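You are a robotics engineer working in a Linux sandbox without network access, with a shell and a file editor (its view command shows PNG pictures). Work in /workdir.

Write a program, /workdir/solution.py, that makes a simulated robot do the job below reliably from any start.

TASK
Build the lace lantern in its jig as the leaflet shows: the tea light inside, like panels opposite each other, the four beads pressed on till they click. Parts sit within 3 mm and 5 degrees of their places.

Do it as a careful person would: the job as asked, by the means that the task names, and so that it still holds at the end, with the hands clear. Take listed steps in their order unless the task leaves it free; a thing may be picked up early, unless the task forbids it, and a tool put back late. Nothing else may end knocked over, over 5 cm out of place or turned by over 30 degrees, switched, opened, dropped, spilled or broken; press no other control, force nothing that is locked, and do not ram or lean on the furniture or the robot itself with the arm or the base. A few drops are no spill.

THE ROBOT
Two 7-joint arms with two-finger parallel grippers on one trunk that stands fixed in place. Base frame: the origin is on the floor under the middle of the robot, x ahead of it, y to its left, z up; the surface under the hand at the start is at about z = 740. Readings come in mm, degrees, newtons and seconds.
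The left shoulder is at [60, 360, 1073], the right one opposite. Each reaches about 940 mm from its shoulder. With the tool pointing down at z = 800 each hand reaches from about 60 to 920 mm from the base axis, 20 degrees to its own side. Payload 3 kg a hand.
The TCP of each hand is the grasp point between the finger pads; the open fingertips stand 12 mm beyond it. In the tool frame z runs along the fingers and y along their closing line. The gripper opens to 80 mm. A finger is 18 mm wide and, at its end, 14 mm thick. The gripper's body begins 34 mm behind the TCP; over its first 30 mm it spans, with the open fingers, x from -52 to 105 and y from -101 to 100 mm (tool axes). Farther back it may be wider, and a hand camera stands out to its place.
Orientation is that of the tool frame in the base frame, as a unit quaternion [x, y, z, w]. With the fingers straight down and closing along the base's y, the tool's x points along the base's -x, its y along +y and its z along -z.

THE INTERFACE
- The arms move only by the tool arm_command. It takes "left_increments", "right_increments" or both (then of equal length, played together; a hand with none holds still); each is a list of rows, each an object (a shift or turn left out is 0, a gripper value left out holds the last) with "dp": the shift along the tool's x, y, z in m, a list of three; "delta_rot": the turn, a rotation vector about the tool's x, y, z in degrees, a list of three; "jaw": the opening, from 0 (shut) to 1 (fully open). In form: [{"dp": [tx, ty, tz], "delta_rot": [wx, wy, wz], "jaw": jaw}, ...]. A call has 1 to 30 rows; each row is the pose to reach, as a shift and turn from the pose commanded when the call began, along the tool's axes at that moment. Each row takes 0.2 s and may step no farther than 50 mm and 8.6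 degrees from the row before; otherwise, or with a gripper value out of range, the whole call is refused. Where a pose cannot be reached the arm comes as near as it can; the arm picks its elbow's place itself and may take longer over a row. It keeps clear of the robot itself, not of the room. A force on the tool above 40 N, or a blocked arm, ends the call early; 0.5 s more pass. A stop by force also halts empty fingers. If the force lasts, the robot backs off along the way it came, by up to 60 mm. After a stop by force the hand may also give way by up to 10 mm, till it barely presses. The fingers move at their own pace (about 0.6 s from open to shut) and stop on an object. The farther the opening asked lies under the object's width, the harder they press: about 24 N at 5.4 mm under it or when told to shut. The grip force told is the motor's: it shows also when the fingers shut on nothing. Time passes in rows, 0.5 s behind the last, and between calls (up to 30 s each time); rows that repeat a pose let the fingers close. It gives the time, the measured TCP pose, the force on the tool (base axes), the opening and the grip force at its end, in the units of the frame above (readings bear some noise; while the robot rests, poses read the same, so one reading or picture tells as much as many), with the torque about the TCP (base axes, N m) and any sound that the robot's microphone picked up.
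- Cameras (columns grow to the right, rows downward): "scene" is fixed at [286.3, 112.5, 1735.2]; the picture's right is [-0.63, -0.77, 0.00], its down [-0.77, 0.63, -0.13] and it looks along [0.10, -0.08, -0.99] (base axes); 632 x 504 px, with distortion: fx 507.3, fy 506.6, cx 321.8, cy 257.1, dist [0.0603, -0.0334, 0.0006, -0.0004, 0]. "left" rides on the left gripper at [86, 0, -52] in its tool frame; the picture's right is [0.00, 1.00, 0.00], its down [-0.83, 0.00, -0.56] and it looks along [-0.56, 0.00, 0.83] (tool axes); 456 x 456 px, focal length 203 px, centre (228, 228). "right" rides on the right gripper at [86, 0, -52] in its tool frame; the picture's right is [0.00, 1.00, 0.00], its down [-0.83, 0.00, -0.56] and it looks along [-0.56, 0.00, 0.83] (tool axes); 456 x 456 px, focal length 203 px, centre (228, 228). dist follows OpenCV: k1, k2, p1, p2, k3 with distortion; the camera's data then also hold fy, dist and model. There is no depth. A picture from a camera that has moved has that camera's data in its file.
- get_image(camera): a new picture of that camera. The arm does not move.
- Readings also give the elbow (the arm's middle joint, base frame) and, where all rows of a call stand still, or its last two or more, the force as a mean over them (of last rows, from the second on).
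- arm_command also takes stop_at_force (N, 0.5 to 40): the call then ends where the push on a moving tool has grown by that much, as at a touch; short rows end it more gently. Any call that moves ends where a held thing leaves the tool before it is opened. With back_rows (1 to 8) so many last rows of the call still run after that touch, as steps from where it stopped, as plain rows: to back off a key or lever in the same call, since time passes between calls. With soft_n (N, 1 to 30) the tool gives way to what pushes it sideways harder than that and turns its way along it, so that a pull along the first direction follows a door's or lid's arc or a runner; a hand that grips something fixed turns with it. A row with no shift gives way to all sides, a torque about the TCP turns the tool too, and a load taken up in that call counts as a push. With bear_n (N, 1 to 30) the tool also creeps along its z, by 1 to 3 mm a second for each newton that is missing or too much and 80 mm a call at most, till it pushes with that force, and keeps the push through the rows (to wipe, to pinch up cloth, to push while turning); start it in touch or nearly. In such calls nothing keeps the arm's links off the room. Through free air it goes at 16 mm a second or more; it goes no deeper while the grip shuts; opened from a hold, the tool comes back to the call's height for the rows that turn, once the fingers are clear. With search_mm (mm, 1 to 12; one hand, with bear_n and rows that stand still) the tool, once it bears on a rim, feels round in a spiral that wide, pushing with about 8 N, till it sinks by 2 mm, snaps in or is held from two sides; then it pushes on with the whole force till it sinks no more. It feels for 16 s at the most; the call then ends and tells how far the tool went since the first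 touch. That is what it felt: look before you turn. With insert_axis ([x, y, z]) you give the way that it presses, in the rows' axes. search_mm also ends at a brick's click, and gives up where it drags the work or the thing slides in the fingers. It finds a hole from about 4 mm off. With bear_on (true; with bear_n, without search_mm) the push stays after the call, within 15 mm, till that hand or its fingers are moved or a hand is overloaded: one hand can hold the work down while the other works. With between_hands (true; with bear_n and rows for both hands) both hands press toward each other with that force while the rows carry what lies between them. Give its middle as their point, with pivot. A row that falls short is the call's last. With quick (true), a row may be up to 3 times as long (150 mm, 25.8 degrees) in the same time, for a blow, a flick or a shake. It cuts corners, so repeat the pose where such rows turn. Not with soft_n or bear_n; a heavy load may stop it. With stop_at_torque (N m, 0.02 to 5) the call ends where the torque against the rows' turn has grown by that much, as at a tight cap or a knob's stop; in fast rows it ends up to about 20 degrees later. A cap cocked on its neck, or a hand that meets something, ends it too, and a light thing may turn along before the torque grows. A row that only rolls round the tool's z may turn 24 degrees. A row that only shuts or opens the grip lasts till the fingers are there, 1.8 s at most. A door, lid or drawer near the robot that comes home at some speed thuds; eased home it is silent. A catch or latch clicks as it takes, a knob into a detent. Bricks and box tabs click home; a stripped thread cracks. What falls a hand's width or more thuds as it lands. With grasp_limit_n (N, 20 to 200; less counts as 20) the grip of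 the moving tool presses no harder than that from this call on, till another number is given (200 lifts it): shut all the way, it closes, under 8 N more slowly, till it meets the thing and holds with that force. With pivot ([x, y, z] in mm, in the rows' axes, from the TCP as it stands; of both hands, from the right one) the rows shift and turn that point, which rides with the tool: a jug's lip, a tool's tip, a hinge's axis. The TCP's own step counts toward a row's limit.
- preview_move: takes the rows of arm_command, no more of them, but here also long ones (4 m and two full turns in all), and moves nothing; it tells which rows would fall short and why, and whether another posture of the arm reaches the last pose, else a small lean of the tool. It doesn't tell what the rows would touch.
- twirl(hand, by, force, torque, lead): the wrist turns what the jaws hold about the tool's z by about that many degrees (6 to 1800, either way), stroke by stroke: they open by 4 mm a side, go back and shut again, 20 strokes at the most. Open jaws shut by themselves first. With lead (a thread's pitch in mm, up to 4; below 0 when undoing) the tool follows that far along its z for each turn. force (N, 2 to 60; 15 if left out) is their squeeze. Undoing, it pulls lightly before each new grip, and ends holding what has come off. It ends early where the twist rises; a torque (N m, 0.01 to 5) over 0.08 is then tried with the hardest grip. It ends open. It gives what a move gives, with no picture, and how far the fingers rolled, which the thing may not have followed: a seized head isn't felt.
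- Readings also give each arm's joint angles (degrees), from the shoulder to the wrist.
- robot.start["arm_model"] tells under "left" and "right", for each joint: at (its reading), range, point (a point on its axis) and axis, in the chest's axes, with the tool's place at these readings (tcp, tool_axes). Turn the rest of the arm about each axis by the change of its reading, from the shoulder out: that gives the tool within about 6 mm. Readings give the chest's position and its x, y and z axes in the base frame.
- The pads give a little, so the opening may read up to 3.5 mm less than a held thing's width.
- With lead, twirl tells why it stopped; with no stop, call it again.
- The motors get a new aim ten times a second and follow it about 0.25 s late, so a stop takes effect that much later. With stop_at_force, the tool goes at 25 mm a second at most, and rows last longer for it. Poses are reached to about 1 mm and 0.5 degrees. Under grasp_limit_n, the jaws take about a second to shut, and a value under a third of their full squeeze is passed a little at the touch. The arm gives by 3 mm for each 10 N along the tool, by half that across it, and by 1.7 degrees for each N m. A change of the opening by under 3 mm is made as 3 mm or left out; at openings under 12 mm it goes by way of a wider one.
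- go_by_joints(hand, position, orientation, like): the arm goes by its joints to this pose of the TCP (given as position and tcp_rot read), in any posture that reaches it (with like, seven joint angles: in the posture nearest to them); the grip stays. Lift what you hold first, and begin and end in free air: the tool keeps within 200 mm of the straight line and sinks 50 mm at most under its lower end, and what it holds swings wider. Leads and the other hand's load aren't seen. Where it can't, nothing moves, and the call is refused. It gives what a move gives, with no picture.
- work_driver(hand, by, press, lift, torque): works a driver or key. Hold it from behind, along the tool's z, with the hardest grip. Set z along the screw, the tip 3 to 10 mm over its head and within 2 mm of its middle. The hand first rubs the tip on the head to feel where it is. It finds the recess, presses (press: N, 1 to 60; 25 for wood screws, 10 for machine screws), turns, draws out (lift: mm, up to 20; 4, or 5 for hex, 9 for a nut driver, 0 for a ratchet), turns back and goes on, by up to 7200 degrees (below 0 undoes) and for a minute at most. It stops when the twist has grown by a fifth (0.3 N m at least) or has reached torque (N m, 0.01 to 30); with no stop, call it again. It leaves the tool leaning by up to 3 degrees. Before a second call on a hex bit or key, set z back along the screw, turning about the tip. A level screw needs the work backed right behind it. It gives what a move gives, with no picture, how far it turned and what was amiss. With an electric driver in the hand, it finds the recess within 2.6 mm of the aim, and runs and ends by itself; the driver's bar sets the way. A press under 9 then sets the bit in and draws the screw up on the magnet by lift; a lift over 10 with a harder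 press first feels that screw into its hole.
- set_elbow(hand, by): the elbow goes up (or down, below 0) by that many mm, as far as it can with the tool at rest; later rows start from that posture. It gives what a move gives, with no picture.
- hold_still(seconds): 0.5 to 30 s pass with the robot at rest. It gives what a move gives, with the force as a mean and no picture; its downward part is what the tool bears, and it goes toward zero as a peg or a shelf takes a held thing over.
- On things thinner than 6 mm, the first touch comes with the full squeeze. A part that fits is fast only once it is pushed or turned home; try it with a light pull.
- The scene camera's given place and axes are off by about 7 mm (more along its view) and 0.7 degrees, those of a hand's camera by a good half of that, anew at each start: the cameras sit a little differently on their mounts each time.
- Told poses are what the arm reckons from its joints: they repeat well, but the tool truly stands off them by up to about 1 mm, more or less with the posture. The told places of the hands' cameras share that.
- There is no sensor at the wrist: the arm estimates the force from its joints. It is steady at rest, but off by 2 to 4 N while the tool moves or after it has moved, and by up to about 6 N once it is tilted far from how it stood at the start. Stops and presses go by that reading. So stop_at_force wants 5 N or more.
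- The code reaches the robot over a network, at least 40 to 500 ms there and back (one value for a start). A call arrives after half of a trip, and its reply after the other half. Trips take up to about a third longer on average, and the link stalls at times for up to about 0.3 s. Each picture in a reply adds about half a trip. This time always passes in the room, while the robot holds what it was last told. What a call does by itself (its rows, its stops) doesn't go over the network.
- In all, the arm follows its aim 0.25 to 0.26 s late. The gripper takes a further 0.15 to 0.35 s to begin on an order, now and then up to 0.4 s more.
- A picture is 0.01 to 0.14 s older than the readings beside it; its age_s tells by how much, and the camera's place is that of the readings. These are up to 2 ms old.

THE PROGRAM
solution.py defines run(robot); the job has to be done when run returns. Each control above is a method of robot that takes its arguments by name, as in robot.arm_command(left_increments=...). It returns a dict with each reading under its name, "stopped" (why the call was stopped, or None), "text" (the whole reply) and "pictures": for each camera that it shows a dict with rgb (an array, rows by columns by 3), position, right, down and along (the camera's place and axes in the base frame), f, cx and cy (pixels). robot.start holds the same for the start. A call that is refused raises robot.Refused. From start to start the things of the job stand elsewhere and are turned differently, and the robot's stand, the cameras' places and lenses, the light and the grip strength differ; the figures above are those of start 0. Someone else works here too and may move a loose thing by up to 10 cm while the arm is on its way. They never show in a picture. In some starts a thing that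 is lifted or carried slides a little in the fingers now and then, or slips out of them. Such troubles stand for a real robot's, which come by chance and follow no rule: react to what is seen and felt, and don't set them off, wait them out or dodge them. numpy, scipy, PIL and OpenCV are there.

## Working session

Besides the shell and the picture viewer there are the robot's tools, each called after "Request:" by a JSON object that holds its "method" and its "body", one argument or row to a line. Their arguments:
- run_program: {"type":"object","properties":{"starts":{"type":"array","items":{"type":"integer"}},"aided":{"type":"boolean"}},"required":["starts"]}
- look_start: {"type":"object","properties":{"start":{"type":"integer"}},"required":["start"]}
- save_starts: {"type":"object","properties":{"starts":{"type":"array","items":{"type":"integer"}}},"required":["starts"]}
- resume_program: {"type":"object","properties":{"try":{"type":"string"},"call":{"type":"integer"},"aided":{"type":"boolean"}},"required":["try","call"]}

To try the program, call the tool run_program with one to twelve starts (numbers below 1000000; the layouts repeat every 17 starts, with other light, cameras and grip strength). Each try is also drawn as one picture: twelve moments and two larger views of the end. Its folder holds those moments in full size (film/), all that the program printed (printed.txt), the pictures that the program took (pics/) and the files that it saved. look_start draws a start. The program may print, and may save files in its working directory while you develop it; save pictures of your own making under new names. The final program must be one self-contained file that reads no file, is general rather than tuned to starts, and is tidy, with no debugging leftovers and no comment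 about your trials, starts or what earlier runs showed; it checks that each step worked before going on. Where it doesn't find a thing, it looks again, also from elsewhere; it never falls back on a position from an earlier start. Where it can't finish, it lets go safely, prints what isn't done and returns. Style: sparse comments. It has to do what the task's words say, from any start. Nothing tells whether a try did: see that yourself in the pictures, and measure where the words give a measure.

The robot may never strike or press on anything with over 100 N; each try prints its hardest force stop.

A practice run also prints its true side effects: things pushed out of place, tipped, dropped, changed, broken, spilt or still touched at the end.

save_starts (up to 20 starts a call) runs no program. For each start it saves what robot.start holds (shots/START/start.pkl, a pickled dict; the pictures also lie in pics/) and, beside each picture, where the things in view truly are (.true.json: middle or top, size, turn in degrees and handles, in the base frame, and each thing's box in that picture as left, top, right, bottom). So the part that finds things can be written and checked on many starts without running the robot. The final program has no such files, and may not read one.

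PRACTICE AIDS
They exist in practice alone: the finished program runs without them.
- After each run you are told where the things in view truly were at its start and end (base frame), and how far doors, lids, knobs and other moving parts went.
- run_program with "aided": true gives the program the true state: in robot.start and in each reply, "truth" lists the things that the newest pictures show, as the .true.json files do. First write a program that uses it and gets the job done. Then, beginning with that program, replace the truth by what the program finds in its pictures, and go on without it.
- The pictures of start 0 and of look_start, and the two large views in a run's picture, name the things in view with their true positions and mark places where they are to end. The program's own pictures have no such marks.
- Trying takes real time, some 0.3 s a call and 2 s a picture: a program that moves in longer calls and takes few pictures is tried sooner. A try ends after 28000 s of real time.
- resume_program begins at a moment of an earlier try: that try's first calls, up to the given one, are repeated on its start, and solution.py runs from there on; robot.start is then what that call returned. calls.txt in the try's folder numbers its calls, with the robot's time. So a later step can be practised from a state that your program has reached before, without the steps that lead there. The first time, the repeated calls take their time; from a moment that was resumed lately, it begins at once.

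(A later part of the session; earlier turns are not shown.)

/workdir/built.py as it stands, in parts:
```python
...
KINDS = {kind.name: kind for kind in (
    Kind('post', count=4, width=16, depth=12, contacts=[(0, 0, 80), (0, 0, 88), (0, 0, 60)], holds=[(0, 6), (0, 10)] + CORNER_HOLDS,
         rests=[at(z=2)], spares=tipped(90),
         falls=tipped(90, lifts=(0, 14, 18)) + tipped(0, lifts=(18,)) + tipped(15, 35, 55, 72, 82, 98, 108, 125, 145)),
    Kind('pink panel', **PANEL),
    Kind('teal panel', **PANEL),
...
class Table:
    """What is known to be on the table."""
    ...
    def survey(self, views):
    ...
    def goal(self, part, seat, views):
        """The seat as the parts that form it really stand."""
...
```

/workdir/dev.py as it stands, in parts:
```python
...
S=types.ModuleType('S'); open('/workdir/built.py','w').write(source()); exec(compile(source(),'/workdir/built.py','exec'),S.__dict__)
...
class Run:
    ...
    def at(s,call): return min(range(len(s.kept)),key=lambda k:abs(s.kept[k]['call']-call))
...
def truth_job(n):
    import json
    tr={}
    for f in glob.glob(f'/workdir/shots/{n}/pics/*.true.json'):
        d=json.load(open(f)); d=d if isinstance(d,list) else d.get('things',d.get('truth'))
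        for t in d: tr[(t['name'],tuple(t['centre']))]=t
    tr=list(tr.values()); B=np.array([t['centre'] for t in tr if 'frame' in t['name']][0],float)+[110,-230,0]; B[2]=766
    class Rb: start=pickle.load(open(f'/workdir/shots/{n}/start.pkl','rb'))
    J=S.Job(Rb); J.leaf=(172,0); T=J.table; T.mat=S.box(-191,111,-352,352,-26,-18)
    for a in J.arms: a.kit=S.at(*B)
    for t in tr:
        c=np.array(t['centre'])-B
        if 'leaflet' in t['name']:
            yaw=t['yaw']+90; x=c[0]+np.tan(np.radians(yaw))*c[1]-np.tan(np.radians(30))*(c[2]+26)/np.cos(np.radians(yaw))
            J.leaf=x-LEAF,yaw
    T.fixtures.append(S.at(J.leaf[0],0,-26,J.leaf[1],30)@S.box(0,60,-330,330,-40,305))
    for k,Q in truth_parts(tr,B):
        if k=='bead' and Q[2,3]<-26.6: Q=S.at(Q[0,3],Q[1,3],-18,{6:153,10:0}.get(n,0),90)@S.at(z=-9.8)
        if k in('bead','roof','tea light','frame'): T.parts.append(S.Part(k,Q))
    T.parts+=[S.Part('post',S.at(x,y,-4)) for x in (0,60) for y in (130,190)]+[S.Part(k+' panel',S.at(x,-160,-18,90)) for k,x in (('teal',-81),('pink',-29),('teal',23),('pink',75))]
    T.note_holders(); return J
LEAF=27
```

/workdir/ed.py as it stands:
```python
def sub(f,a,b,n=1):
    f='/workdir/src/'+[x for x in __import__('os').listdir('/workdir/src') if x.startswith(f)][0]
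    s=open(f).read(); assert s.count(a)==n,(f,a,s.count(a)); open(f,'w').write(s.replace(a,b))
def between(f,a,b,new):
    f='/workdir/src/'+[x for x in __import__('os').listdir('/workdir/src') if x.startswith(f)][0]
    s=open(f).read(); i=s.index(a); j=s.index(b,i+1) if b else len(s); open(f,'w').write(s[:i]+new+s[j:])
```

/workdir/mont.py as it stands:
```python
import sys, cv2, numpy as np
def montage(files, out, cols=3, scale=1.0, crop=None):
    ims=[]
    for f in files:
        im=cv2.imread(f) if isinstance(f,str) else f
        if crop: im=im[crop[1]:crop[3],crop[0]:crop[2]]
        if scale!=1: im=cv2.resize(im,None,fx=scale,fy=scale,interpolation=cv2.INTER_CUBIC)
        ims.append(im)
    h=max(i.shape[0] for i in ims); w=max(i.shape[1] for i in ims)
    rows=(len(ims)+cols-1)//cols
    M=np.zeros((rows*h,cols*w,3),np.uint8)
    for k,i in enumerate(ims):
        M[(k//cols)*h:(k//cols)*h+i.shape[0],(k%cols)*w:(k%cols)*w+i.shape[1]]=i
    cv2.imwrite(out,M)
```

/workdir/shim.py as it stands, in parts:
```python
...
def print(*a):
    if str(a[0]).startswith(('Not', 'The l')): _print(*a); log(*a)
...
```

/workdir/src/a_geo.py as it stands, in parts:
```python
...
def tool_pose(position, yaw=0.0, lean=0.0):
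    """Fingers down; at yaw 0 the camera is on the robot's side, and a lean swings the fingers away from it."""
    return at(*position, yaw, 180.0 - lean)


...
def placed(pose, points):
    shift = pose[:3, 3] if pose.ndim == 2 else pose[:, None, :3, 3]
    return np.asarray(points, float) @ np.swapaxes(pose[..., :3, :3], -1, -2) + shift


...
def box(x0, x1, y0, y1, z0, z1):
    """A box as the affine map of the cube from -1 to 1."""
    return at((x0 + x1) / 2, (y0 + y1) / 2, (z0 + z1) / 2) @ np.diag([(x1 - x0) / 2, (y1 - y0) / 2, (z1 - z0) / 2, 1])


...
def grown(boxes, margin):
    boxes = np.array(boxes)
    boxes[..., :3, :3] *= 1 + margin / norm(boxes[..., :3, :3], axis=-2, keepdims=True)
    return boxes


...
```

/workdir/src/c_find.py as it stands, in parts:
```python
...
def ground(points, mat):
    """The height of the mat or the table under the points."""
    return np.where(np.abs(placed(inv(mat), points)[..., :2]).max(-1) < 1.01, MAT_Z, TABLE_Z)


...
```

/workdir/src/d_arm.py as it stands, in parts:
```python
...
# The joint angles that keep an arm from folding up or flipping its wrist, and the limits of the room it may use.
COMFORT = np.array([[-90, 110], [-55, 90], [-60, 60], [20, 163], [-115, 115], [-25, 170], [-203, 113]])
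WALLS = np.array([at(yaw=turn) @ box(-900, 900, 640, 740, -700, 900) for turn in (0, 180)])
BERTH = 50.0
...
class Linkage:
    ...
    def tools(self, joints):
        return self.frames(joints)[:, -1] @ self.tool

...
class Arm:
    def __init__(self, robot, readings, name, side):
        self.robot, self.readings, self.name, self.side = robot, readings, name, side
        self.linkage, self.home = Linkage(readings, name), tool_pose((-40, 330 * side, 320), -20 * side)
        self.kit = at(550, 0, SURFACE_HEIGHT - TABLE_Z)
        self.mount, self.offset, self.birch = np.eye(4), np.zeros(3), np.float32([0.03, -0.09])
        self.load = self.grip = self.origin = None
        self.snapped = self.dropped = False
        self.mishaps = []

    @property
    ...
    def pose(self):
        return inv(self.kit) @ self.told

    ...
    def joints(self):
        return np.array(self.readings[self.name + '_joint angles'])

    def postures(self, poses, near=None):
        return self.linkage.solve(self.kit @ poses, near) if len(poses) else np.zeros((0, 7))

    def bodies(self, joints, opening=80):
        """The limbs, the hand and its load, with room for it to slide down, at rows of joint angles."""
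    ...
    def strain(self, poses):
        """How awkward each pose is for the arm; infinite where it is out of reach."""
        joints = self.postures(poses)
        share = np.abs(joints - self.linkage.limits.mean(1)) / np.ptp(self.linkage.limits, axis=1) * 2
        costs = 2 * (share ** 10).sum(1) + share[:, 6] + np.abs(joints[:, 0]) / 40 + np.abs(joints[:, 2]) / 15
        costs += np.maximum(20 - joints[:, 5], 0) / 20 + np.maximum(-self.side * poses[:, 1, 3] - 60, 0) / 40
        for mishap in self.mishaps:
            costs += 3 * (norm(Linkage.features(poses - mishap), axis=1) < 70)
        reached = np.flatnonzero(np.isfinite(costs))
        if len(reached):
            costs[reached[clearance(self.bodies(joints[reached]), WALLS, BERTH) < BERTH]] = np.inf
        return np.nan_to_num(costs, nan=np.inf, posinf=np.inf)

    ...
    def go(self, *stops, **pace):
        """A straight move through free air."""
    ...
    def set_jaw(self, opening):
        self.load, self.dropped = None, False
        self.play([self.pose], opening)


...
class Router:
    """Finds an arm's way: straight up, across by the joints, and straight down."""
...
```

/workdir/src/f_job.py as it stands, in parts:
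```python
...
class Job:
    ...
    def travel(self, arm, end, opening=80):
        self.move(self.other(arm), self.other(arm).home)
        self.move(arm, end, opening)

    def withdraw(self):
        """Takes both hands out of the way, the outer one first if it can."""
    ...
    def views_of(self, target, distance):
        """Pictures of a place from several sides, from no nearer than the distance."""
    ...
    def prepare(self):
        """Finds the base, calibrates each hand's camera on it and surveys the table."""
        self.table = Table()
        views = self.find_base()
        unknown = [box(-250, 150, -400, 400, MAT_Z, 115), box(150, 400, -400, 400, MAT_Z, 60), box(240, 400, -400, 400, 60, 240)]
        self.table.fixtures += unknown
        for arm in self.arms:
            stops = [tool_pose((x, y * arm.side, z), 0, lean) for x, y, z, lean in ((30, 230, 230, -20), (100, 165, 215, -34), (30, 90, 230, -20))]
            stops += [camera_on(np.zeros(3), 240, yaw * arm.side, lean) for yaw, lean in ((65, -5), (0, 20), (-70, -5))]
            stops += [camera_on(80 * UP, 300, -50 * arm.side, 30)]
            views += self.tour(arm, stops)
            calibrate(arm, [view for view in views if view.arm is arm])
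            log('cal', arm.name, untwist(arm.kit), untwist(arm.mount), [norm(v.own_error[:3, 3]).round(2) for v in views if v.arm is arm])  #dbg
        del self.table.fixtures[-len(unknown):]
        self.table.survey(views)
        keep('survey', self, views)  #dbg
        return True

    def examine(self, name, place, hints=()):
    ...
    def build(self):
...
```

```bash
cd /workdir && python3 - <<'E'
s=open('/workdir/dev.py').read()
s=s.replace("J.leaf=(172,0);","J.leaf=(172,0); ly=0;").replace("J.leaf=x-LEAF,yaw","J.leaf=x-LEAF,yaw; ly=c[1]-np.sin(np.radians(yaw))*100")
s=s.replace("@S.box(0,60,-330,330,-40,305))","@S.at(y=ly)@S.box(0,60,-235,235,-40,305))")
s=s.replace("{6:153,10:0}.get(n,0)","{6:153,10:0}.get(n,int(c[1]*7)%360)")
open('/workdir/dev.py','w').write(s)
E
cat > mock.py <<'E'
from dev import *
import collections
from numpy.linalg import inv,norm
OUT=[]; ST=collections.Counter()
def setq(a,q):
    T=a.linkage.tools(q[None])[0]; a.readings[a.name+'_joint angles']=list(q); a.readings[a.name+'_position']=list(T[:3,3]); a.readings[a.name+'_tcp_rot']=list(S.Rotation.from_matrix(T[:3,:3]).as_quat())
def play(a,poses,jaw=None,**o):
    if jaw is not None:
        a.readings[a.name+'_gripper_width']=jaw if jaw or not a.want else a.want-0.5; return False
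    q=a.joints
    for P in poses[::-1][::3][::-1]:
        n=a.postures(P[None],q)[0]
        if np.isnan(n[0]): ST['short']+=1; return False
        q=n; setq(a,q)
    return False
def swing(a,pose,q):
    ST['swings']+=1
    pl=a.linkage.tools(np.linspace(a.joints,q,13))[:,:3,3]; b=norm(pl-np.linspace(pl[0],pl[-1],13),axis=1).max(); ST['legs']+=1+int(np.sqrt(b/50))
    setq(a,q)
S.Arm.play=play; S.Arm.swing=swing; S.Arm.reaches=lambda a,p:True; S.Arm.want=0
find=S.Router.find
def f2(r,end,whim):
    w=find(r,end,whim); ST['via']+=len(w)>2
    if r.arm.load: ST['zmax']=max(ST['zmax'],int(max(s.pose[2,3] for s in w)))
    return w
S.Router.find=f2
def take(J,plan):
    a,p=plan.arm,plan.part
    lean=lambda T:np.degrees(np.arccos(-0.999999*T[2,2]))
    OUT.append(f"{p.name[:4]}{a.name[0].upper()}{plan.cost:.0f}"+(f"({lean(plan.grasp):.0f}/{lean(plan.goal@inv(p.pose)@plan.grasp):.0f})" if plan.cost>4 else ''))
    a.mishaps.append(plan.grasp); J.travel(a,S.at(z=40)@plan.grasp,plan.opening); a.go(plan.grasp); a.want=S.KINDS[p.name].width; a.set_jaw(0); a.want=0
    a.grip=inv(a.pose)@p.pose; a.load,a.origin=p,p.pose; a.mishaps.pop()
S.Job.take=take
def insert(J,a,goal,attempt): a.go(goal@inv(a.grip)); a.snapped=True; return True
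S.Job.insert=insert
S.Job.measure=lambda J,a:setattr(a.load,'pose',a.pose@a.grip)
S.Job.lantern_views=lambda J:[]
S.Table.check=lambda *a:1; S.Table.goal=lambda t,p,seat,v:seat
S.Job.look=lambda J,a:None
def stock(J,*a):
    J.withdraw()
    for p in J.table.parts:
        if not p.sure:
            ST['views']=min(ST['views'] or 9,len(J.views_of(p.middle,110+2.5*p.shape.radius))); p.sure=True; p.hemmed=None
            if p.pose[2,2]>0.9: p.pose=S.at(*p.pose[:2,3],S.ground(p.middle,J.table.mat))
            else: p.pose=S.at(z=S.ground(p.middle,J.table.mat)-S.placed(p.pose,p.shape.points)[:,2].min())@p.pose
S.Job.take_stock=stock
S.Job.prepare=lambda J:True
def lg(*a):
    if a[0] in('SETBACK','NO WAY','SHORT','nudge'): OUT.append('['+' '.join(' '.join(str(x).split()) for x in a)[:150]+']')
    if a[0]=='watch': W.append((a[1],a[2],*a[4]))
S.log=lg; S.print=lambda *a: OUT.append(a[0]) if a[0].startswith('Not') else None
W=[]
def ready(n):
    J=truth_job(n); OUT.clear(); ST.clear(); W.clear()
    for p in J.table.parts: p.sure=True
    for a in J.arms: setq(a,a.postures(a.home[None])[0])
    return J
if __name__=='__main__':
    for n in map(int,sys.argv[1:]):
        J=ready(n); t=time.time(); J.build(); w=np.array(W)
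        print(n,round(time.time()-t),'s',dict(ST),'watch',len(w),'loss',(w[:,1]-w[:,0]).max().round(1),'j5',np.abs(w[:,6]).max(),'\n   ',*OUT[:45],flush=True)
E
(python3 mock.py 0 1 2 3 4 5 6 7 8 > o1.txt 2>&1 & python3 mock.py 9 10 11 12 13 14 15 16 > o2.txt 2>&1; wait); cat o1.txt o2.txt | cut -c1-900
```

```text
0 31 s {'via': 0, 'swings': 86, 'legs': 99, 'zmax': 298, 'views': 3} watch 13 loss 0.0 j5 67.0 
    tea R3 beadL4 postL2 postL2 postL2 postL2 pinkR2 pinkR2 tealR2 tealR2 framL2 beadL3 beadR3 [NO WAY right [ 2. -26. -0. 143. -0. 63. -18.] [-167.78 -228.45 38.42] [nan nan nan nan nan nan nan] 10 0 47.0] [SETBACK bead there is no clear way] beadR3 beadL3 beadR4 [NO WAY right [ 2. -26. -0. 143. -0. 63. -18.] [-167.4 -228.13 38.42] [nan nan nan nan nan nan nan] 10 0 47.0] [SETBACK bead there is no clear way] beadR4(10/10) [NO WAY right [ 2. -26. -0. 143. -0. 63. -18.] [-166.05 -230.13 38.37] [nan nan nan nan nan nan nan] 10 0 47.0] [SETBACK bead there is no clear way] beadR4(20/20) [NO WAY right [ 23. 11. -0. 159. -1. 30. -1.] [-42. 44.91 162.99] [ 48. 20. -0. 112. -15. 64. -34.] 8 0 47.0] [SETBACK bead there is no clear way] beadR4(10/10) [NO WAY right [ 4. -12. -0. 161. 29. 48. -144.] [-167. -228.04 38.42] [nan nan nan nan nan nan nan] 10 0 47.0] [SETBACK bead there is no clear way] b
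1 107 s {'via': 0, 'swings': 71, 'legs': 81, 'zmax': 298, 'views': 4} watch 12 loss 0.1 j5 91.0 
    tea R2 beadL3 beadL8(10/10) [NO WAY left [ 51. 11. 0. 147. 27. 21. -99.] [-200.48 -244.05 33.37] [ 70. 41. -1. 102. -16. 35. -95.] 10 0 47.0] [SETBACK post there is no clear way] beadL9(10/10) [NO WAY left [ 6. -25. -0. 142. -0. 63. -14.] [-200.48 -244.05 33.37] [ 70. 41. -1. 102. -16. 35. 85.] 10 0 47.0] [SETBACK post there is no clear way] beadL11(30/30) [NO WAY left [ 6. -25. -0. 142. -0. 63. -14.] [-203.25 -244.15 32.36] [ 74. 42. -1. 102. -49. 39. -66.] 10 0 47.0] [SETBACK post there is no clear way] beadL11(10/10) [NO WAY left [ 6. -25. -0. 142. -0. 63. -14.] [-200.48 -244.05 33.37] [ 70. 41. -1. 102. -16. 35. -95.] 10 0 47.0] [SETBACK post there is no clear way] beadL12(10/10) [NO WAY left [ 6. -25. -0. 142. -0. 63. -14.] [-200.48 -244.05 33.37] [ 70. 41. -1. 102. -16. 35. 85.] 10 0 47.0] [SETBACK post there is no clear way] beadL14(30/30) [NO WAY left [ 6. -25. -0. 142. -0. 6
2 23 s {'via': 0, 'swings': 89, 'legs': 94, 'zmax': 298, 'views': 4} watch 15 loss 0.0 j5 112.0 
    tea L2 beadL6(0/0) beadL7(10/10) postL1 postL1 postL1 postL1 pinkR2 pinkR2 tealR2 tealR2 framL2 beadL2 beadR3 beadL2 beadR3 roofR2
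3 17 s {'via': 2, 'swings': 69, 'legs': 74, 'zmax': 321} watch 11 loss 0.0 j5 53.0 
    tea L4 postL1 postL2 postL1 postL2 pinkR2 pinkR2 tealR2 tealR2 framL2 beadR3 beadR3 beadR4(10/10) beadL5(10/10) roofR2
4 40 s {'via': 0, 'swings': 95, 'legs': 107, 'zmax': 298, 'views': 3} watch 12 loss 0.0 j5 74.0 
    tea L3 beadR5(20/20) postL2 postL2 postL2 postL2 pinkR2 pinkR2 tealR2 tealR2 beadR5(20/20) framL2 [NO WAY right [ 9. -25. -0. 142. -0. 63. -11.] [-152.73 -88.18 262.48] [ 38. -25. -0. 159. -104. 6. 109.] 10 3 47.0] beadR3 [NO WAY right [ 9. -25. -0. 142. -0. 63. -11.] [-150.68 -299.33 38.42] [nan nan nan nan nan nan nan] 10 0 47.0] [SETBACK bead there is no clear way] beadR3 beadR4 [NO WAY right [ 9. -25. -0. 142. -0. 63. -11.] [-150.25 -299.08 38.42] [nan nan nan nan nan nan nan] 10 0 47.0] [SETBACK bead there is no clear way] beadR4 [NO WAY right [ 9. -25. -0. 142. -0. 63. -11.] [-149.75 -299.08 38.42] [nan nan nan nan nan nan nan] 10 0 47.0] [SETBACK bead there is no clear way] beadR4 beadR4 [NO WAY right [ 9. -25. -0. 142. -0. 63. -11.] [-148.96 -298.96 38.37] [nan nan nan nan nan nan nan] 10 0 47.0] [SETBACK bead there is no clear way] beadR4 [NO WAY right [ 9. -25. -0. 142. -0.
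5 15 s {'via': 0, 'swings': 48, 'legs': 57, 'zmax': 298, 'views': 4} watch 8 loss 0.0 j5 103.0 
    tea R3 postL2 postL2 postL2 postL2 pinkR2 pinkR2 tealR2 beadR10(10/10) [NO WAY right [ 32. 19. 2. 148. 51. 8. -90.] [-154.17 -4.18 40.59] [nan nan nan nan nan nan nan] 6 0 47.0] [SETBACK teal panel there is no clear way] tealL6(0/0) [NO WAY left [ 15. -33. -0. 149. 0. 65. -5.] [ -81. -160. 108.] [ 62. 34. 0. 101. 0. 46. -28.] 10 0 47.0] [SETBACK teal panel there is no clear way] tealL9(0/0) [NO WAY left [ 15. -33. -0. 149. 0. 65. -5.] [ -81. -160. 108.] [ 62. 34. 0. 101. 0. 46. -28.] 10 0 47.0] [SETBACK teal panel there is no clear way] tealL12(0/0) [NO WAY left [ 15. -33. -0. 149. 0. 65. -5.] [ -81. -160. 108.] [ 62. 34. 0. 101. 0. 46. -28.] 10 0 47.0] [SETBACK teal panel there is no clear way] tealL15(0/0) [NO WAY left [ 15. -33. -0. 149. 0. 65. -5.] [ -81. -160. 108.] [ 62. 34. 0. 101. 0. 46. -28.] 10 0 47.0] [SETBACK teal panel there is no clear way] tealL18(0/0) [NO WAY left [ 1
6 26 s {'via': 2, 'swings': 97, 'legs': 113, 'zmax': 321, 'views': 4} watch 14 loss 0.0 j5 109.0 
    tea L2 beadL5(10/10) beadR13(10/60) postL1 postL2 postL1 postL2 pinkR2 pinkR2 tealR2 tealR2 beadR7(20/20) framL2 beadR2 beadL3 beadL3 beadL5(20/20) roofR2
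7 22 s {'via': 0, 'swings': 71, 'legs': 80, 'zmax': 298} watch 13 loss 0.1 j5 62.0 
    tea L3 postL2 postL2 postL2 postL2 pinkR2 pinkR2 tealR2 tealR3 framL3 beadR2 beadR4 beadL3 beadL4 roofR2
8 15 s {'via': 0, 'swings': 59, 'legs': 67, 'zmax': 298, 'short': 1, 'views': 4} watch 8 loss 0.0 j5 54.0 
    tea L3 beadR9(30/30) postL2 postL2 postL2 postL2 pinkR2 pinkR2 tealR3 tealR3 framL3 [NO WAY left [ 13. 12. -1. 160. -45. 14. -34.] [ 40.5 -0.35 152.97] [ 39. 14. -0. 123. -10. 50. -44.] 0 9 47.0] [SETBACK frame there is no clear way] framR7(0/0) [NO WAY right [ 10. -35. -0. 149. -0. 65. -10.] [-110. 189.5 35. ] [ 64. 39. 0. 104. 0. 37. -116.] 10 0 47.0] [SETBACK frame there is no clear way] framR8(0/0) [NO WAY right [ 10. -35. -0. 149. -0. 65. -10.] [-150.5 230. 35. ] [ 69. 42. -0. 98. 0. 40. -21.] 10 0 47.0] [SETBACK frame there is no clear way] framR10(0/0) [NO WAY right [ 10. -35. -0. 149. -0. 65. -10.] [-110. 270.5 35. ] [67. 51. -0. 82. 0. 47. 67.] 10 0 47.0] [SETBACK frame there is no clear way] framR10(0/0) [NO WAY right [ 10. -35. -0. 149. -0. 65. -10.] [-110. 189.5 35. ] [ 64. 39. 0. 104. 0. 37. -116.] 10 0 47.0] [SETBACK frame there is no clear way] framR11(0/0) [NO WAY rig
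9 20 s {'via': 0, 'swings': 57, 'legs': 68, 'zmax': 298, 'short': 10} watch 10 loss 0.1 j5 95.0 
    tea R3 postL2 postL2 postL2 postL2 pinkR2 pinkR2 tealR2 tealR3 framL3 beadR3 beadR4 beadR4(10/10) [NO WAY right [ 33. 11. 0. 161. 19. 17. 15.] [ 42. 43.48 163.37] [ 44. 19. -0. 113. -9. 55. -41.] 0 9 47.0] [SETBACK bead there is no clear way] [NO WAY right [ 32. 7. 0. 162. 16. 20. 17.] [-116.52 -173. 38.37] [ 32. 5. 0. 163. 15. 21. 18.] 0 0 47.0] [SETBACK bead there is no clear way] [NO WAY right [ 32. 3. 0. 163. 14. 23. 19.] [-116.52 -173. 38.37] [ 32. 5. 0. 163. 15. 21. 18.] 0 0 47.0] [SETBACK bead there is no clear way] [SHORT right [ 31. 2. 0. 163. 13. 24. 19.] ] [SETBACK bead the arm fell short] [SHORT right [ 31. 1. 0. 163. 12. 25. 20.] ] [SETBACK bead the arm fell short] [SHORT right [ 31. -0. 0. 163. 12. 26. 20.] ] [SETBACK bead the arm fell short] [SHORT right [ 31. -1. 0. 163. 12. 27. 21.] ] [SETBACK bead the arm fell short] [SHORT right [ 31. -2. 0. 163. 11. 28. 21.] ] [SE
10 29 s {'via': 0, 'swings': 84, 'legs': 102, 'zmax': 323, 'views': 4} watch 12 loss 0.1 j5 75.0 
    tea R3 postL2 postL2 postL2 postL2 pinkR2 pinkR2 tealR2 beadR6(0/0) beadR13(20/50) tealR3 framL3 beadR2 beadL2 beadR4 [NO WAY right [ 2. -36. -0. 150. -0. 65. -18.] [ -88.1 -220.05 38.42] [nan nan nan nan nan nan nan] 10 0 47.0] [SETBACK bead there is no clear way] beadR4 beadL4 roofR4 [NO WAY right [ 2. -36. -0. 150. -0. 65. -18.] [ -82.6 -330.85 66.91] [nan nan nan nan nan nan nan] 10 0 47.0] [SETBACK roof there is no clear way] roofR4 [NO WAY right [ 2. -36. -0. 150. -0. 65. -18.] [ -79.58 -331.7 70.15] [nan nan nan nan nan nan nan] 10 0 47.0] [SETBACK roof there is no clear way] roofR4
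11 21 s {'via': 2, 'swings': 75, 'legs': 81, 'zmax': 321} watch 14 loss 0.0 j5 109.0 
    tea R2 postL2 postL2 postL2 postL2 pinkR2 pinkR2 tealR2 tealR2 framL2 beadR2 beadR3 beadL3 beadL5(0/0) roofR2
12 33 s {'via': 0, 'swings': 63, 'legs': 70, 'zmax': 321} watch 12 loss 0.1 j5 78.0 
    tea L3 postL1 postL2 postL1 postL2 pinkR2 pinkR2 tealR3 tealR3 framL2 beadR2 beadR3 beadL5(10/10) [NO WAY left [ -8. -25. 0. 142. 0. 63. -28.] [-85.95 -93.48 38.37] [ 47. 25. -0. 128. -11. 35. -31.] 10 0 47.0] [SETBACK bead there is no clear way] beadR5(10/10) beadR7(20/20) [NO WAY right [ 16. -23. -0. 140. 0. 63. -4.] [-201.9 109.8 32.99] [ 68. 33. -1. 117. -42. 26. -79.] 10 0 47.0] [SETBACK bead there is no clear way] beadR8(10/10) [NO WAY right [ 16. -23. -0. 140. 0. 63. -4.] [-200.47 109.9 33.37] [ 67. 33. -1. 117. -19. 27. 80.] 10 0 47.0] [SETBACK bead there is no clear way] beadR10(20/20) [NO WAY right [ 16. -23. -0. 140. 0. 63. -4.] [-201.9 109.8 32.99] [ 68. 33. -1. 117. -42. 26. -79.] 10 0 47.0] [SETBACK bead there is no clear way] beadR11(40/40) [NO WAY right [ 16. -23. -0. 140. 0. 63. -4.] [-204.45 109.62 31.51] [ 73. 34. -1. 116. -74. 38. -48.] 10 0 47.0] [SETBACK bead th
13 25 s {'via': 4, 'swings': 95, 'legs': 103, 'zmax': 321, 'views': 4} watch 15 loss 0.5 j5 111.0 
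    tea L2 beadR2 beadR3 postL1 postL2 postL1 postL2 pinkR1 pinkR1 tealR2 tealR2 framL1 beadR2 beadR2 beadR3 beadR4 roofR2
14 92 s {'via': 0, 'swings': 61, 'legs': 67, 'zmax': 298} watch 11 loss 0.1 j5 74.0 
    tea L3 beadR8(10/10) [NO WAY right [ 2. -26. -0. 143. -0. 63. -18.] [-200.48 210.95 33.37] [ 68. 33. -1. 116. -19. 27. -98.] 10 0 47.0] [SETBACK post there is no clear way] beadR10(10/10) [NO WAY right [ 2. -26. -0. 143. -0. 63. -18.] [-200.48 210.95 33.37] [ 68. 33. -1. 116. -19. 27. 82.] 10 0 47.0] [SETBACK post there is no clear way] beadR11(30/30) [NO WAY right [ 2. -26. -0. 143. -0. 63. -18.] [-203.25 210.85 32.36] [ 71. 34. -1. 116. -59. 32. -61.] 10 0 47.0] [SETBACK post there is no clear way] beadR11(10/10) [NO WAY right [ 2. -26. -0. 143. -0. 63. -18.] [-200.48 210.95 33.37] [ 68. 33. -1. 116. -19. 27. -98.] 10 0 47.0] [SETBACK post there is no clear way] beadR13(10/10) [NO WAY right [ 2. -26. -0. 143. -0. 63. -18.] [-200.48 210.95 33.37] [ 68. 33. -1. 116. -19. 27. 82.] 10 0 47.0] [SETBACK post there is no clear way] beadR14(30/30) [NO WAY right [ 2. -26. -0. 143. -0. 63. -
15 149 s {'via': 1, 'swings': 432, 'legs': 515, 'zmax': 321, 'views': 4} watch 12 loss 0.0 j5 78.0 
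    tea L3 beadR4(0/0) beadL5(10/10) beadR11(20/50) postL1 postL2 postL1 postL2 pinkR2 beadR8(10/10) [NO WAY right [ 29. 45. -0. 101. -10. 25. 37.] [-147.72 102.28 38.5 ] [ 61. 39. 0. 102. 4. 49. -167.] 7 0 47.0] [SETBACK pink panel there is no clear way] beadR8(10/10) [NO WAY right [ 29. 45. -0. 101. -10. 25. 37.] [-147.72 102.28 38.5 ] [ 61. 39. 0. 102. 4. 49. -167.] 7 0 47.0] [SETBACK pink panel there is no clear way] beadR8(10/10) [NO WAY right [ 29. 45. -0. 101. -10. 25. 37.] [-147.72 102.28 38.5 ] [ 61. 39. 0. 102. 4. 49. -167.] 7 0 47.0] [SETBACK pink panel there is no clear way] beadR8(10/10) [NO WAY right [ 29. 45. -0. 101. -10. 25. 37.] [-147.72 102.28 38.5 ] [ 61. 39. 0. 102. 4. 49. -167.] 7 0 47.0] [SETBACK pink panel there is no clear way] beadR8(10/10) [NO WAY right [ 29. 45. -0. 101. -10. 25. 37.] [-147.72 102.28 38.5 ] [ 61. 39. 0. 102. 4. 49. -167.] 7 0 47.0] [SETBACK pi
16 20 s {'via': 0, 'swings': 73, 'legs': 81, 'zmax': 298} watch 14 loss 0.0 j5 74.0 
    tea L3 postL2 postL2 postL2 postL2 pinkR2 pinkR2 tealR2 tealR2 framL2 [NO WAY right [ 9. -25. -0. 142. -0. 63. -11.] [-152.73 -88.18 262.48] [ 38. -26. -0. 159. -103. 6. 109.] 10 2 47.0] beadR2 beadR3 beadR3 beadR5(10/10) roofR2
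```

```bash
cd /workdir && cat > e1.py <<'E'
from ed import *
sub('d','[20, 163]','[20, 170]')
sub('d',"tool_pose((-40, 330 * side, 320), -20 * side)","tool_pose((-20, 400 * side, 340), -90 * side)")
sub('d',"        self.mishaps = []\n","        self.bounds, self.mishaps = WALLS, []\n")
sub('d',"self.bodies(joints[reached]), WALLS, BERTH)","self.bodies(joints[reached]), self.bounds, BERTH)")
sub('d',"""        costs += np.maximum(20 - joints[:, 5], 0) / 20 + np.maximum(-self.side * poses[:, 1, 3] - 60, 0) / 40
""","""        costs += np.maximum(20 - joints[:, 5], 0) / 20 + np.maximum(joints[:, 3] - 158, 0) / 3
        costs += np.maximum(-self.side * poses[:, 1, 3] - 60, 0) / 40
""")
sub('f',"""        self.table.survey(views)
""","""        self.table.survey(views)
        for arm, idle in (self.arms, self.arms[::-1]):
            arm.bounds = np.r_[WALLS, grown(idle.bodies(idle.postures(idle.home[None]))[0], 15)]
""")
E
python3 e1.py; python3 - <<'E'
s=open('/workdir/mock.py').read()
s=s.replace("    return J\n","    for a,b in(J.arms,J.arms[::-1]): a.bounds=np.r_[S.WALLS,S.grown(b.bodies(b.postures(b.home[None]))[0],15)]\n    return J\n").replace("*OUT[:45]","*OUT[:32]")
open('/workdir/mock.py','w').write(s)
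E
(python3 mock.py 0 1 2 3 4 5 6 7 8 > o1.txt 2>&1 & python3 mock.py 9 10 11 12 13 14 15 16 > o2.txt 2>&1; wait); cat o1.txt o2.txt | cut -c1-520
```

```text
0 36 s {'via': 0, 'swings': 133, 'legs': 178, 'zmax': 298, 'views': 4} watch 12 loss 0.0 j5 65.0 
    tea R3 beadL4 postL2 postL2 postL2 postL2 pinkR2 pinkR2 tealR2 tealR2 framL2 beadL3 beadR3 beadL3 beadR4 [NO WAY right [ 11. 11. -0. 162. -92. 7. -43.] [-41.99 42.95 163.42] [ 46. 16. -0. 119. -9. 53. -39.] 0 9 47.0] [SETBACK bead there is no clear way] beadR4(10/10) [NO WAY right [ 11. 11. -0. 162. -95. 7. -44.] [-42.47 42.83 163.42] [ 46. 14. -0. 122. -13. 47. -65.] 0 9 47.0] [SETBACK bead there is no clear way] beadR4(10/10) [NO WAY right [ 11. 11. -0. 162. -95. 7. -44.] [-41.05 41.99 163.42] [ 42. 16. 0. 11
1 66 s {'via': 0, 'swings': 83, 'legs': 102, 'zmax': 298, 'views': 3} watch 14 loss 0.1 j5 91.0 
    tea R2 beadL3 postL2 postL2 postL2 postL2 pinkR2 pinkR2 tealR2 tealR2 framL2 beadR2 beadR3 beadL3 [SETBACK bead the hand cannot get at it] beadR8(30/30) roofR2
2 28 s {'via': 0, 'swings': 89, 'legs': 108, 'zmax': 298, 'views': 4} watch 15 loss 0.0 j5 113.0 
    tea L2 beadL6(0/0) beadL7(10/10) postL1 postL1 postL1 postL1 pinkR2 pinkR2 tealR2 tealR2 framL2 beadL2 beadR3 beadL2 beadR3 roofR2
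3 21 s {'via': 2, 'swings': 69, 'legs': 84, 'zmax': 321} watch 11 loss 0.0 j5 54.0 
    tea L4 postL1 postL2 postL1 postL2 pinkR2 pinkR2 tealR2 tealR2 framL2 beadR3 beadR3 beadR4(10/10) beadL5(10/10) roofR2
4 29 s {'via': 2, 'swings': 92, 'legs': 114, 'zmax': 298, 'views': 4} watch 12 loss 0.0 j5 104.0 
    tea L3 beadR5(20/20) postL2 postL2 postL2 postL2 pinkR2 pinkR2 tealR2 tealR2 beadR5(20/20) framL2 beadR3 beadR4 beadR4 [nudge bead [ -4. -128. -8.26] right 40 [ 23. -150.13 -3. -127.28 127.28 0. ] [ 23. -125.13 -3. ]] beadR4(10/10) roofR2
5 24 s {'via': 0, 'swings': 71, 'legs': 93, 'zmax': 298, 'views': 4, 'short': 60} watch 12 loss 0.0 j5 103.0 
    tea R3 postL2 postL2 postL2 postL2 pinkR2 pinkR2 tealR2 beadR10(10/10) tealL6(0/0) framL3 beadR2 beadL3 beadL4 beadR5(10/10) [NO WAY right [ 31. 11. -0. 163. 106. 6. 40.] [-42.32 42.77 163.46] [ 46. 5. -0. 134. -9. 49. -38.] 0 9 47.0] [SETBACK bead there is no clear way] [NO WAY right [ 32. 6. -0. 166. 95. 6. 52.] [-126.04 -208.84 38.46] [ 32. 3. 0. 168. 88. 5. 59.] 0 1 47.0] [SETBACK bead there is no clear way] [SHORT right [ 32. 4. -0. 167. 91. 5. 56.] ] [SETBACK bead the arm fell short] [SHORT right [ 32. 3.
6 29 s {'via': 2, 'swings': 99, 'legs': 128, 'zmax': 321, 'views': 4} watch 15 loss 0.0 j5 109.0 
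    tea L2 beadL5(10/10) beadR13(10/60) postL1 postL2 postL1 postL2 pinkR2 pinkR2 tealR2 tealR2 beadR7(20/20) framL2 beadR2 beadL3 beadL3 beadL5(20/20) roofR2
7 24 s {'via': 0, 'swings': 71, 'legs': 91, 'zmax': 298} watch 13 loss 0.2 j5 62.0 
    tea L3 postL2 postL2 postL2 postL2 pinkR2 pinkR2 tealR2 tealR5(0/0) framL3 beadR2 beadR4 beadL3 beadL4 roofR2
8 31 s {'via': 0, 'swings': 79, 'legs': 103, 'zmax': 298, 'short': 1, 'views': 4} watch 13 loss 0.0 j5 58.0 
    tea L3 beadR9(30/30) postL2 postL2 postL2 postL2 pinkR2 pinkR2 tealR3 tealR3 framL3 [NO WAY right [ -1. -33. 0. 145. -0. 68. -91.] [-152.73 -88.18 262.48] [ 44. -34. 1. 167. -90. 11. 100.] 10 1 47.0] beadR3 beadR4 beadR5(0/0) [NO WAY right [ -1. -33. 0. 145. -0. 68. -91.] [-151. -295. 35.5] [nan nan nan nan nan nan nan] 10 0 47.0] [SETBACK bead there is no clear way] beadR5(10/10) [NO WAY right [ -1. -33. 0. 145. -0. 68. -91.] [-151.79 -294.47 38.42] [nan nan nan nan nan nan nan] 10 0 47.0] [SETBACK bead there 
9 36 s {'via': 0, 'swings': 81, 'legs': 109, 'zmax': 298, 'views': 4} watch 11 loss 0.2 j5 95.0 
    tea R3 postL2 postL2 postL2 postL2 pinkR2 pinkR2 tealR2 tealR5(0/0) framL3 beadR3 beadR4 beadR4(10/10) [NO WAY right [ 21. 13. -0. 159. -92. 6. -52.] [ 42.01 47.91 162.6 ] [ 44. 20. -0. 112. -9. 55. -41.] 0 9 47.0] [SETBACK bead there is no clear way] beadR5(20/20) beadR5(0/0) [NO WAY right [ -8. -32. -0. 144. 0. 67. -98.] [-179. -240. 35.5] [nan nan nan nan nan nan nan] 10 0 47.0] [SETBACK bead there is no clear way] beadR5(0/0) [NO WAY right [ -8. -32. -0. 144. 0. 67. -98.] [-179. -240. 35.5] [nan nan nan nan
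10 28 s {'via': 1, 'swings': 85, 'legs': 115, 'zmax': 298, 'views': 4} watch 12 loss 0.1 j5 99.0 
    tea R3 postL2 postL2 postL2 postL2 pinkR2 pinkR2 tealR2 beadR6(0/0) beadR13(20/50) tealR4(0/0) framL3 beadR2 beadL2 beadL4 beadR4 roofR4(20/20)
11 22 s {'via': 2, 'swings': 75, 'legs': 85, 'zmax': 321} watch 14 loss 0.0 j5 109.0 
    tea R2 postL2 postL2 postL2 postL2 pinkR2 pinkR2 tealR2 tealR2 framL2 beadR2 beadR3 beadL3 beadL5(0/0) roofR2
12 63 s {'via': 2, 'swings': 77, 'legs': 92, 'zmax': 321, 'views': 4} watch 13 loss 0.1 j5 78.0 
    tea L3 postL1 postL2 postL1 postL2 pinkR2 pinkR2 tealR3 tealR3 framL2 beadR2 beadR3 beadL5(10/10) [SETBACK bead the hand cannot get at it] beadL7(20/20) roofR3
13 26 s {'via': 0, 'swings': 91, 'legs': 108, 'zmax': 321, 'views': 4} watch 15 loss 0.5 j5 111.0 
    tea L2 beadR2 beadR3 postL1 postL2 postL1 postL2 pinkR1 pinkR1 tealR2 tealR2 framL1 beadR2 beadR2 beadR3 beadR4 roofR2
14 58 s {'via': 0, 'swings': 73, 'legs': 89, 'zmax': 298, 'views': 4} watch 12 loss 0.0 j5 74.0 
    tea L3 postL2 postL2 postL2 postL2 pinkR2 pinkR2 tealR2 tealR2 framL2 beadR3 beadL4 beadR5(20/20) [SETBACK bead the hand cannot get at it] beadL7(20/20) roofR2
15 44 s {'via': 3, 'swings': 122, 'legs': 150, 'zmax': 321, 'views': 4} watch 15 loss 0.0 j5 78.0 
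    tea L3 beadR4(0/0) beadL5(10/10) beadR11(20/50) postL1 postL2 postL1 postL2 pinkR2 beadR8(10/10) beadL7(40/30) pinkR2 tealR3 tealR3 framL2 beadL2 beadR2 beadR3 [nudge bead [ -6. -122. -8.26] right 40 [ 21. -144.12 -3. -127.28 127.28 0. ] [ 21. -119.12 -3. ]] beadR5(10/10) roofR3
16 21 s {'via': 2, 'swings': 77, 'legs': 94, 'zmax': 298} watch 15 loss 0.0 j5 103.0 
    tea L3 postL2 postL2 postL2 postL2 pinkR2 pinkR2 tealR2 tealR2 framL2 beadR2 beadR3 beadR3 beadR5(10/10) roofR2
```

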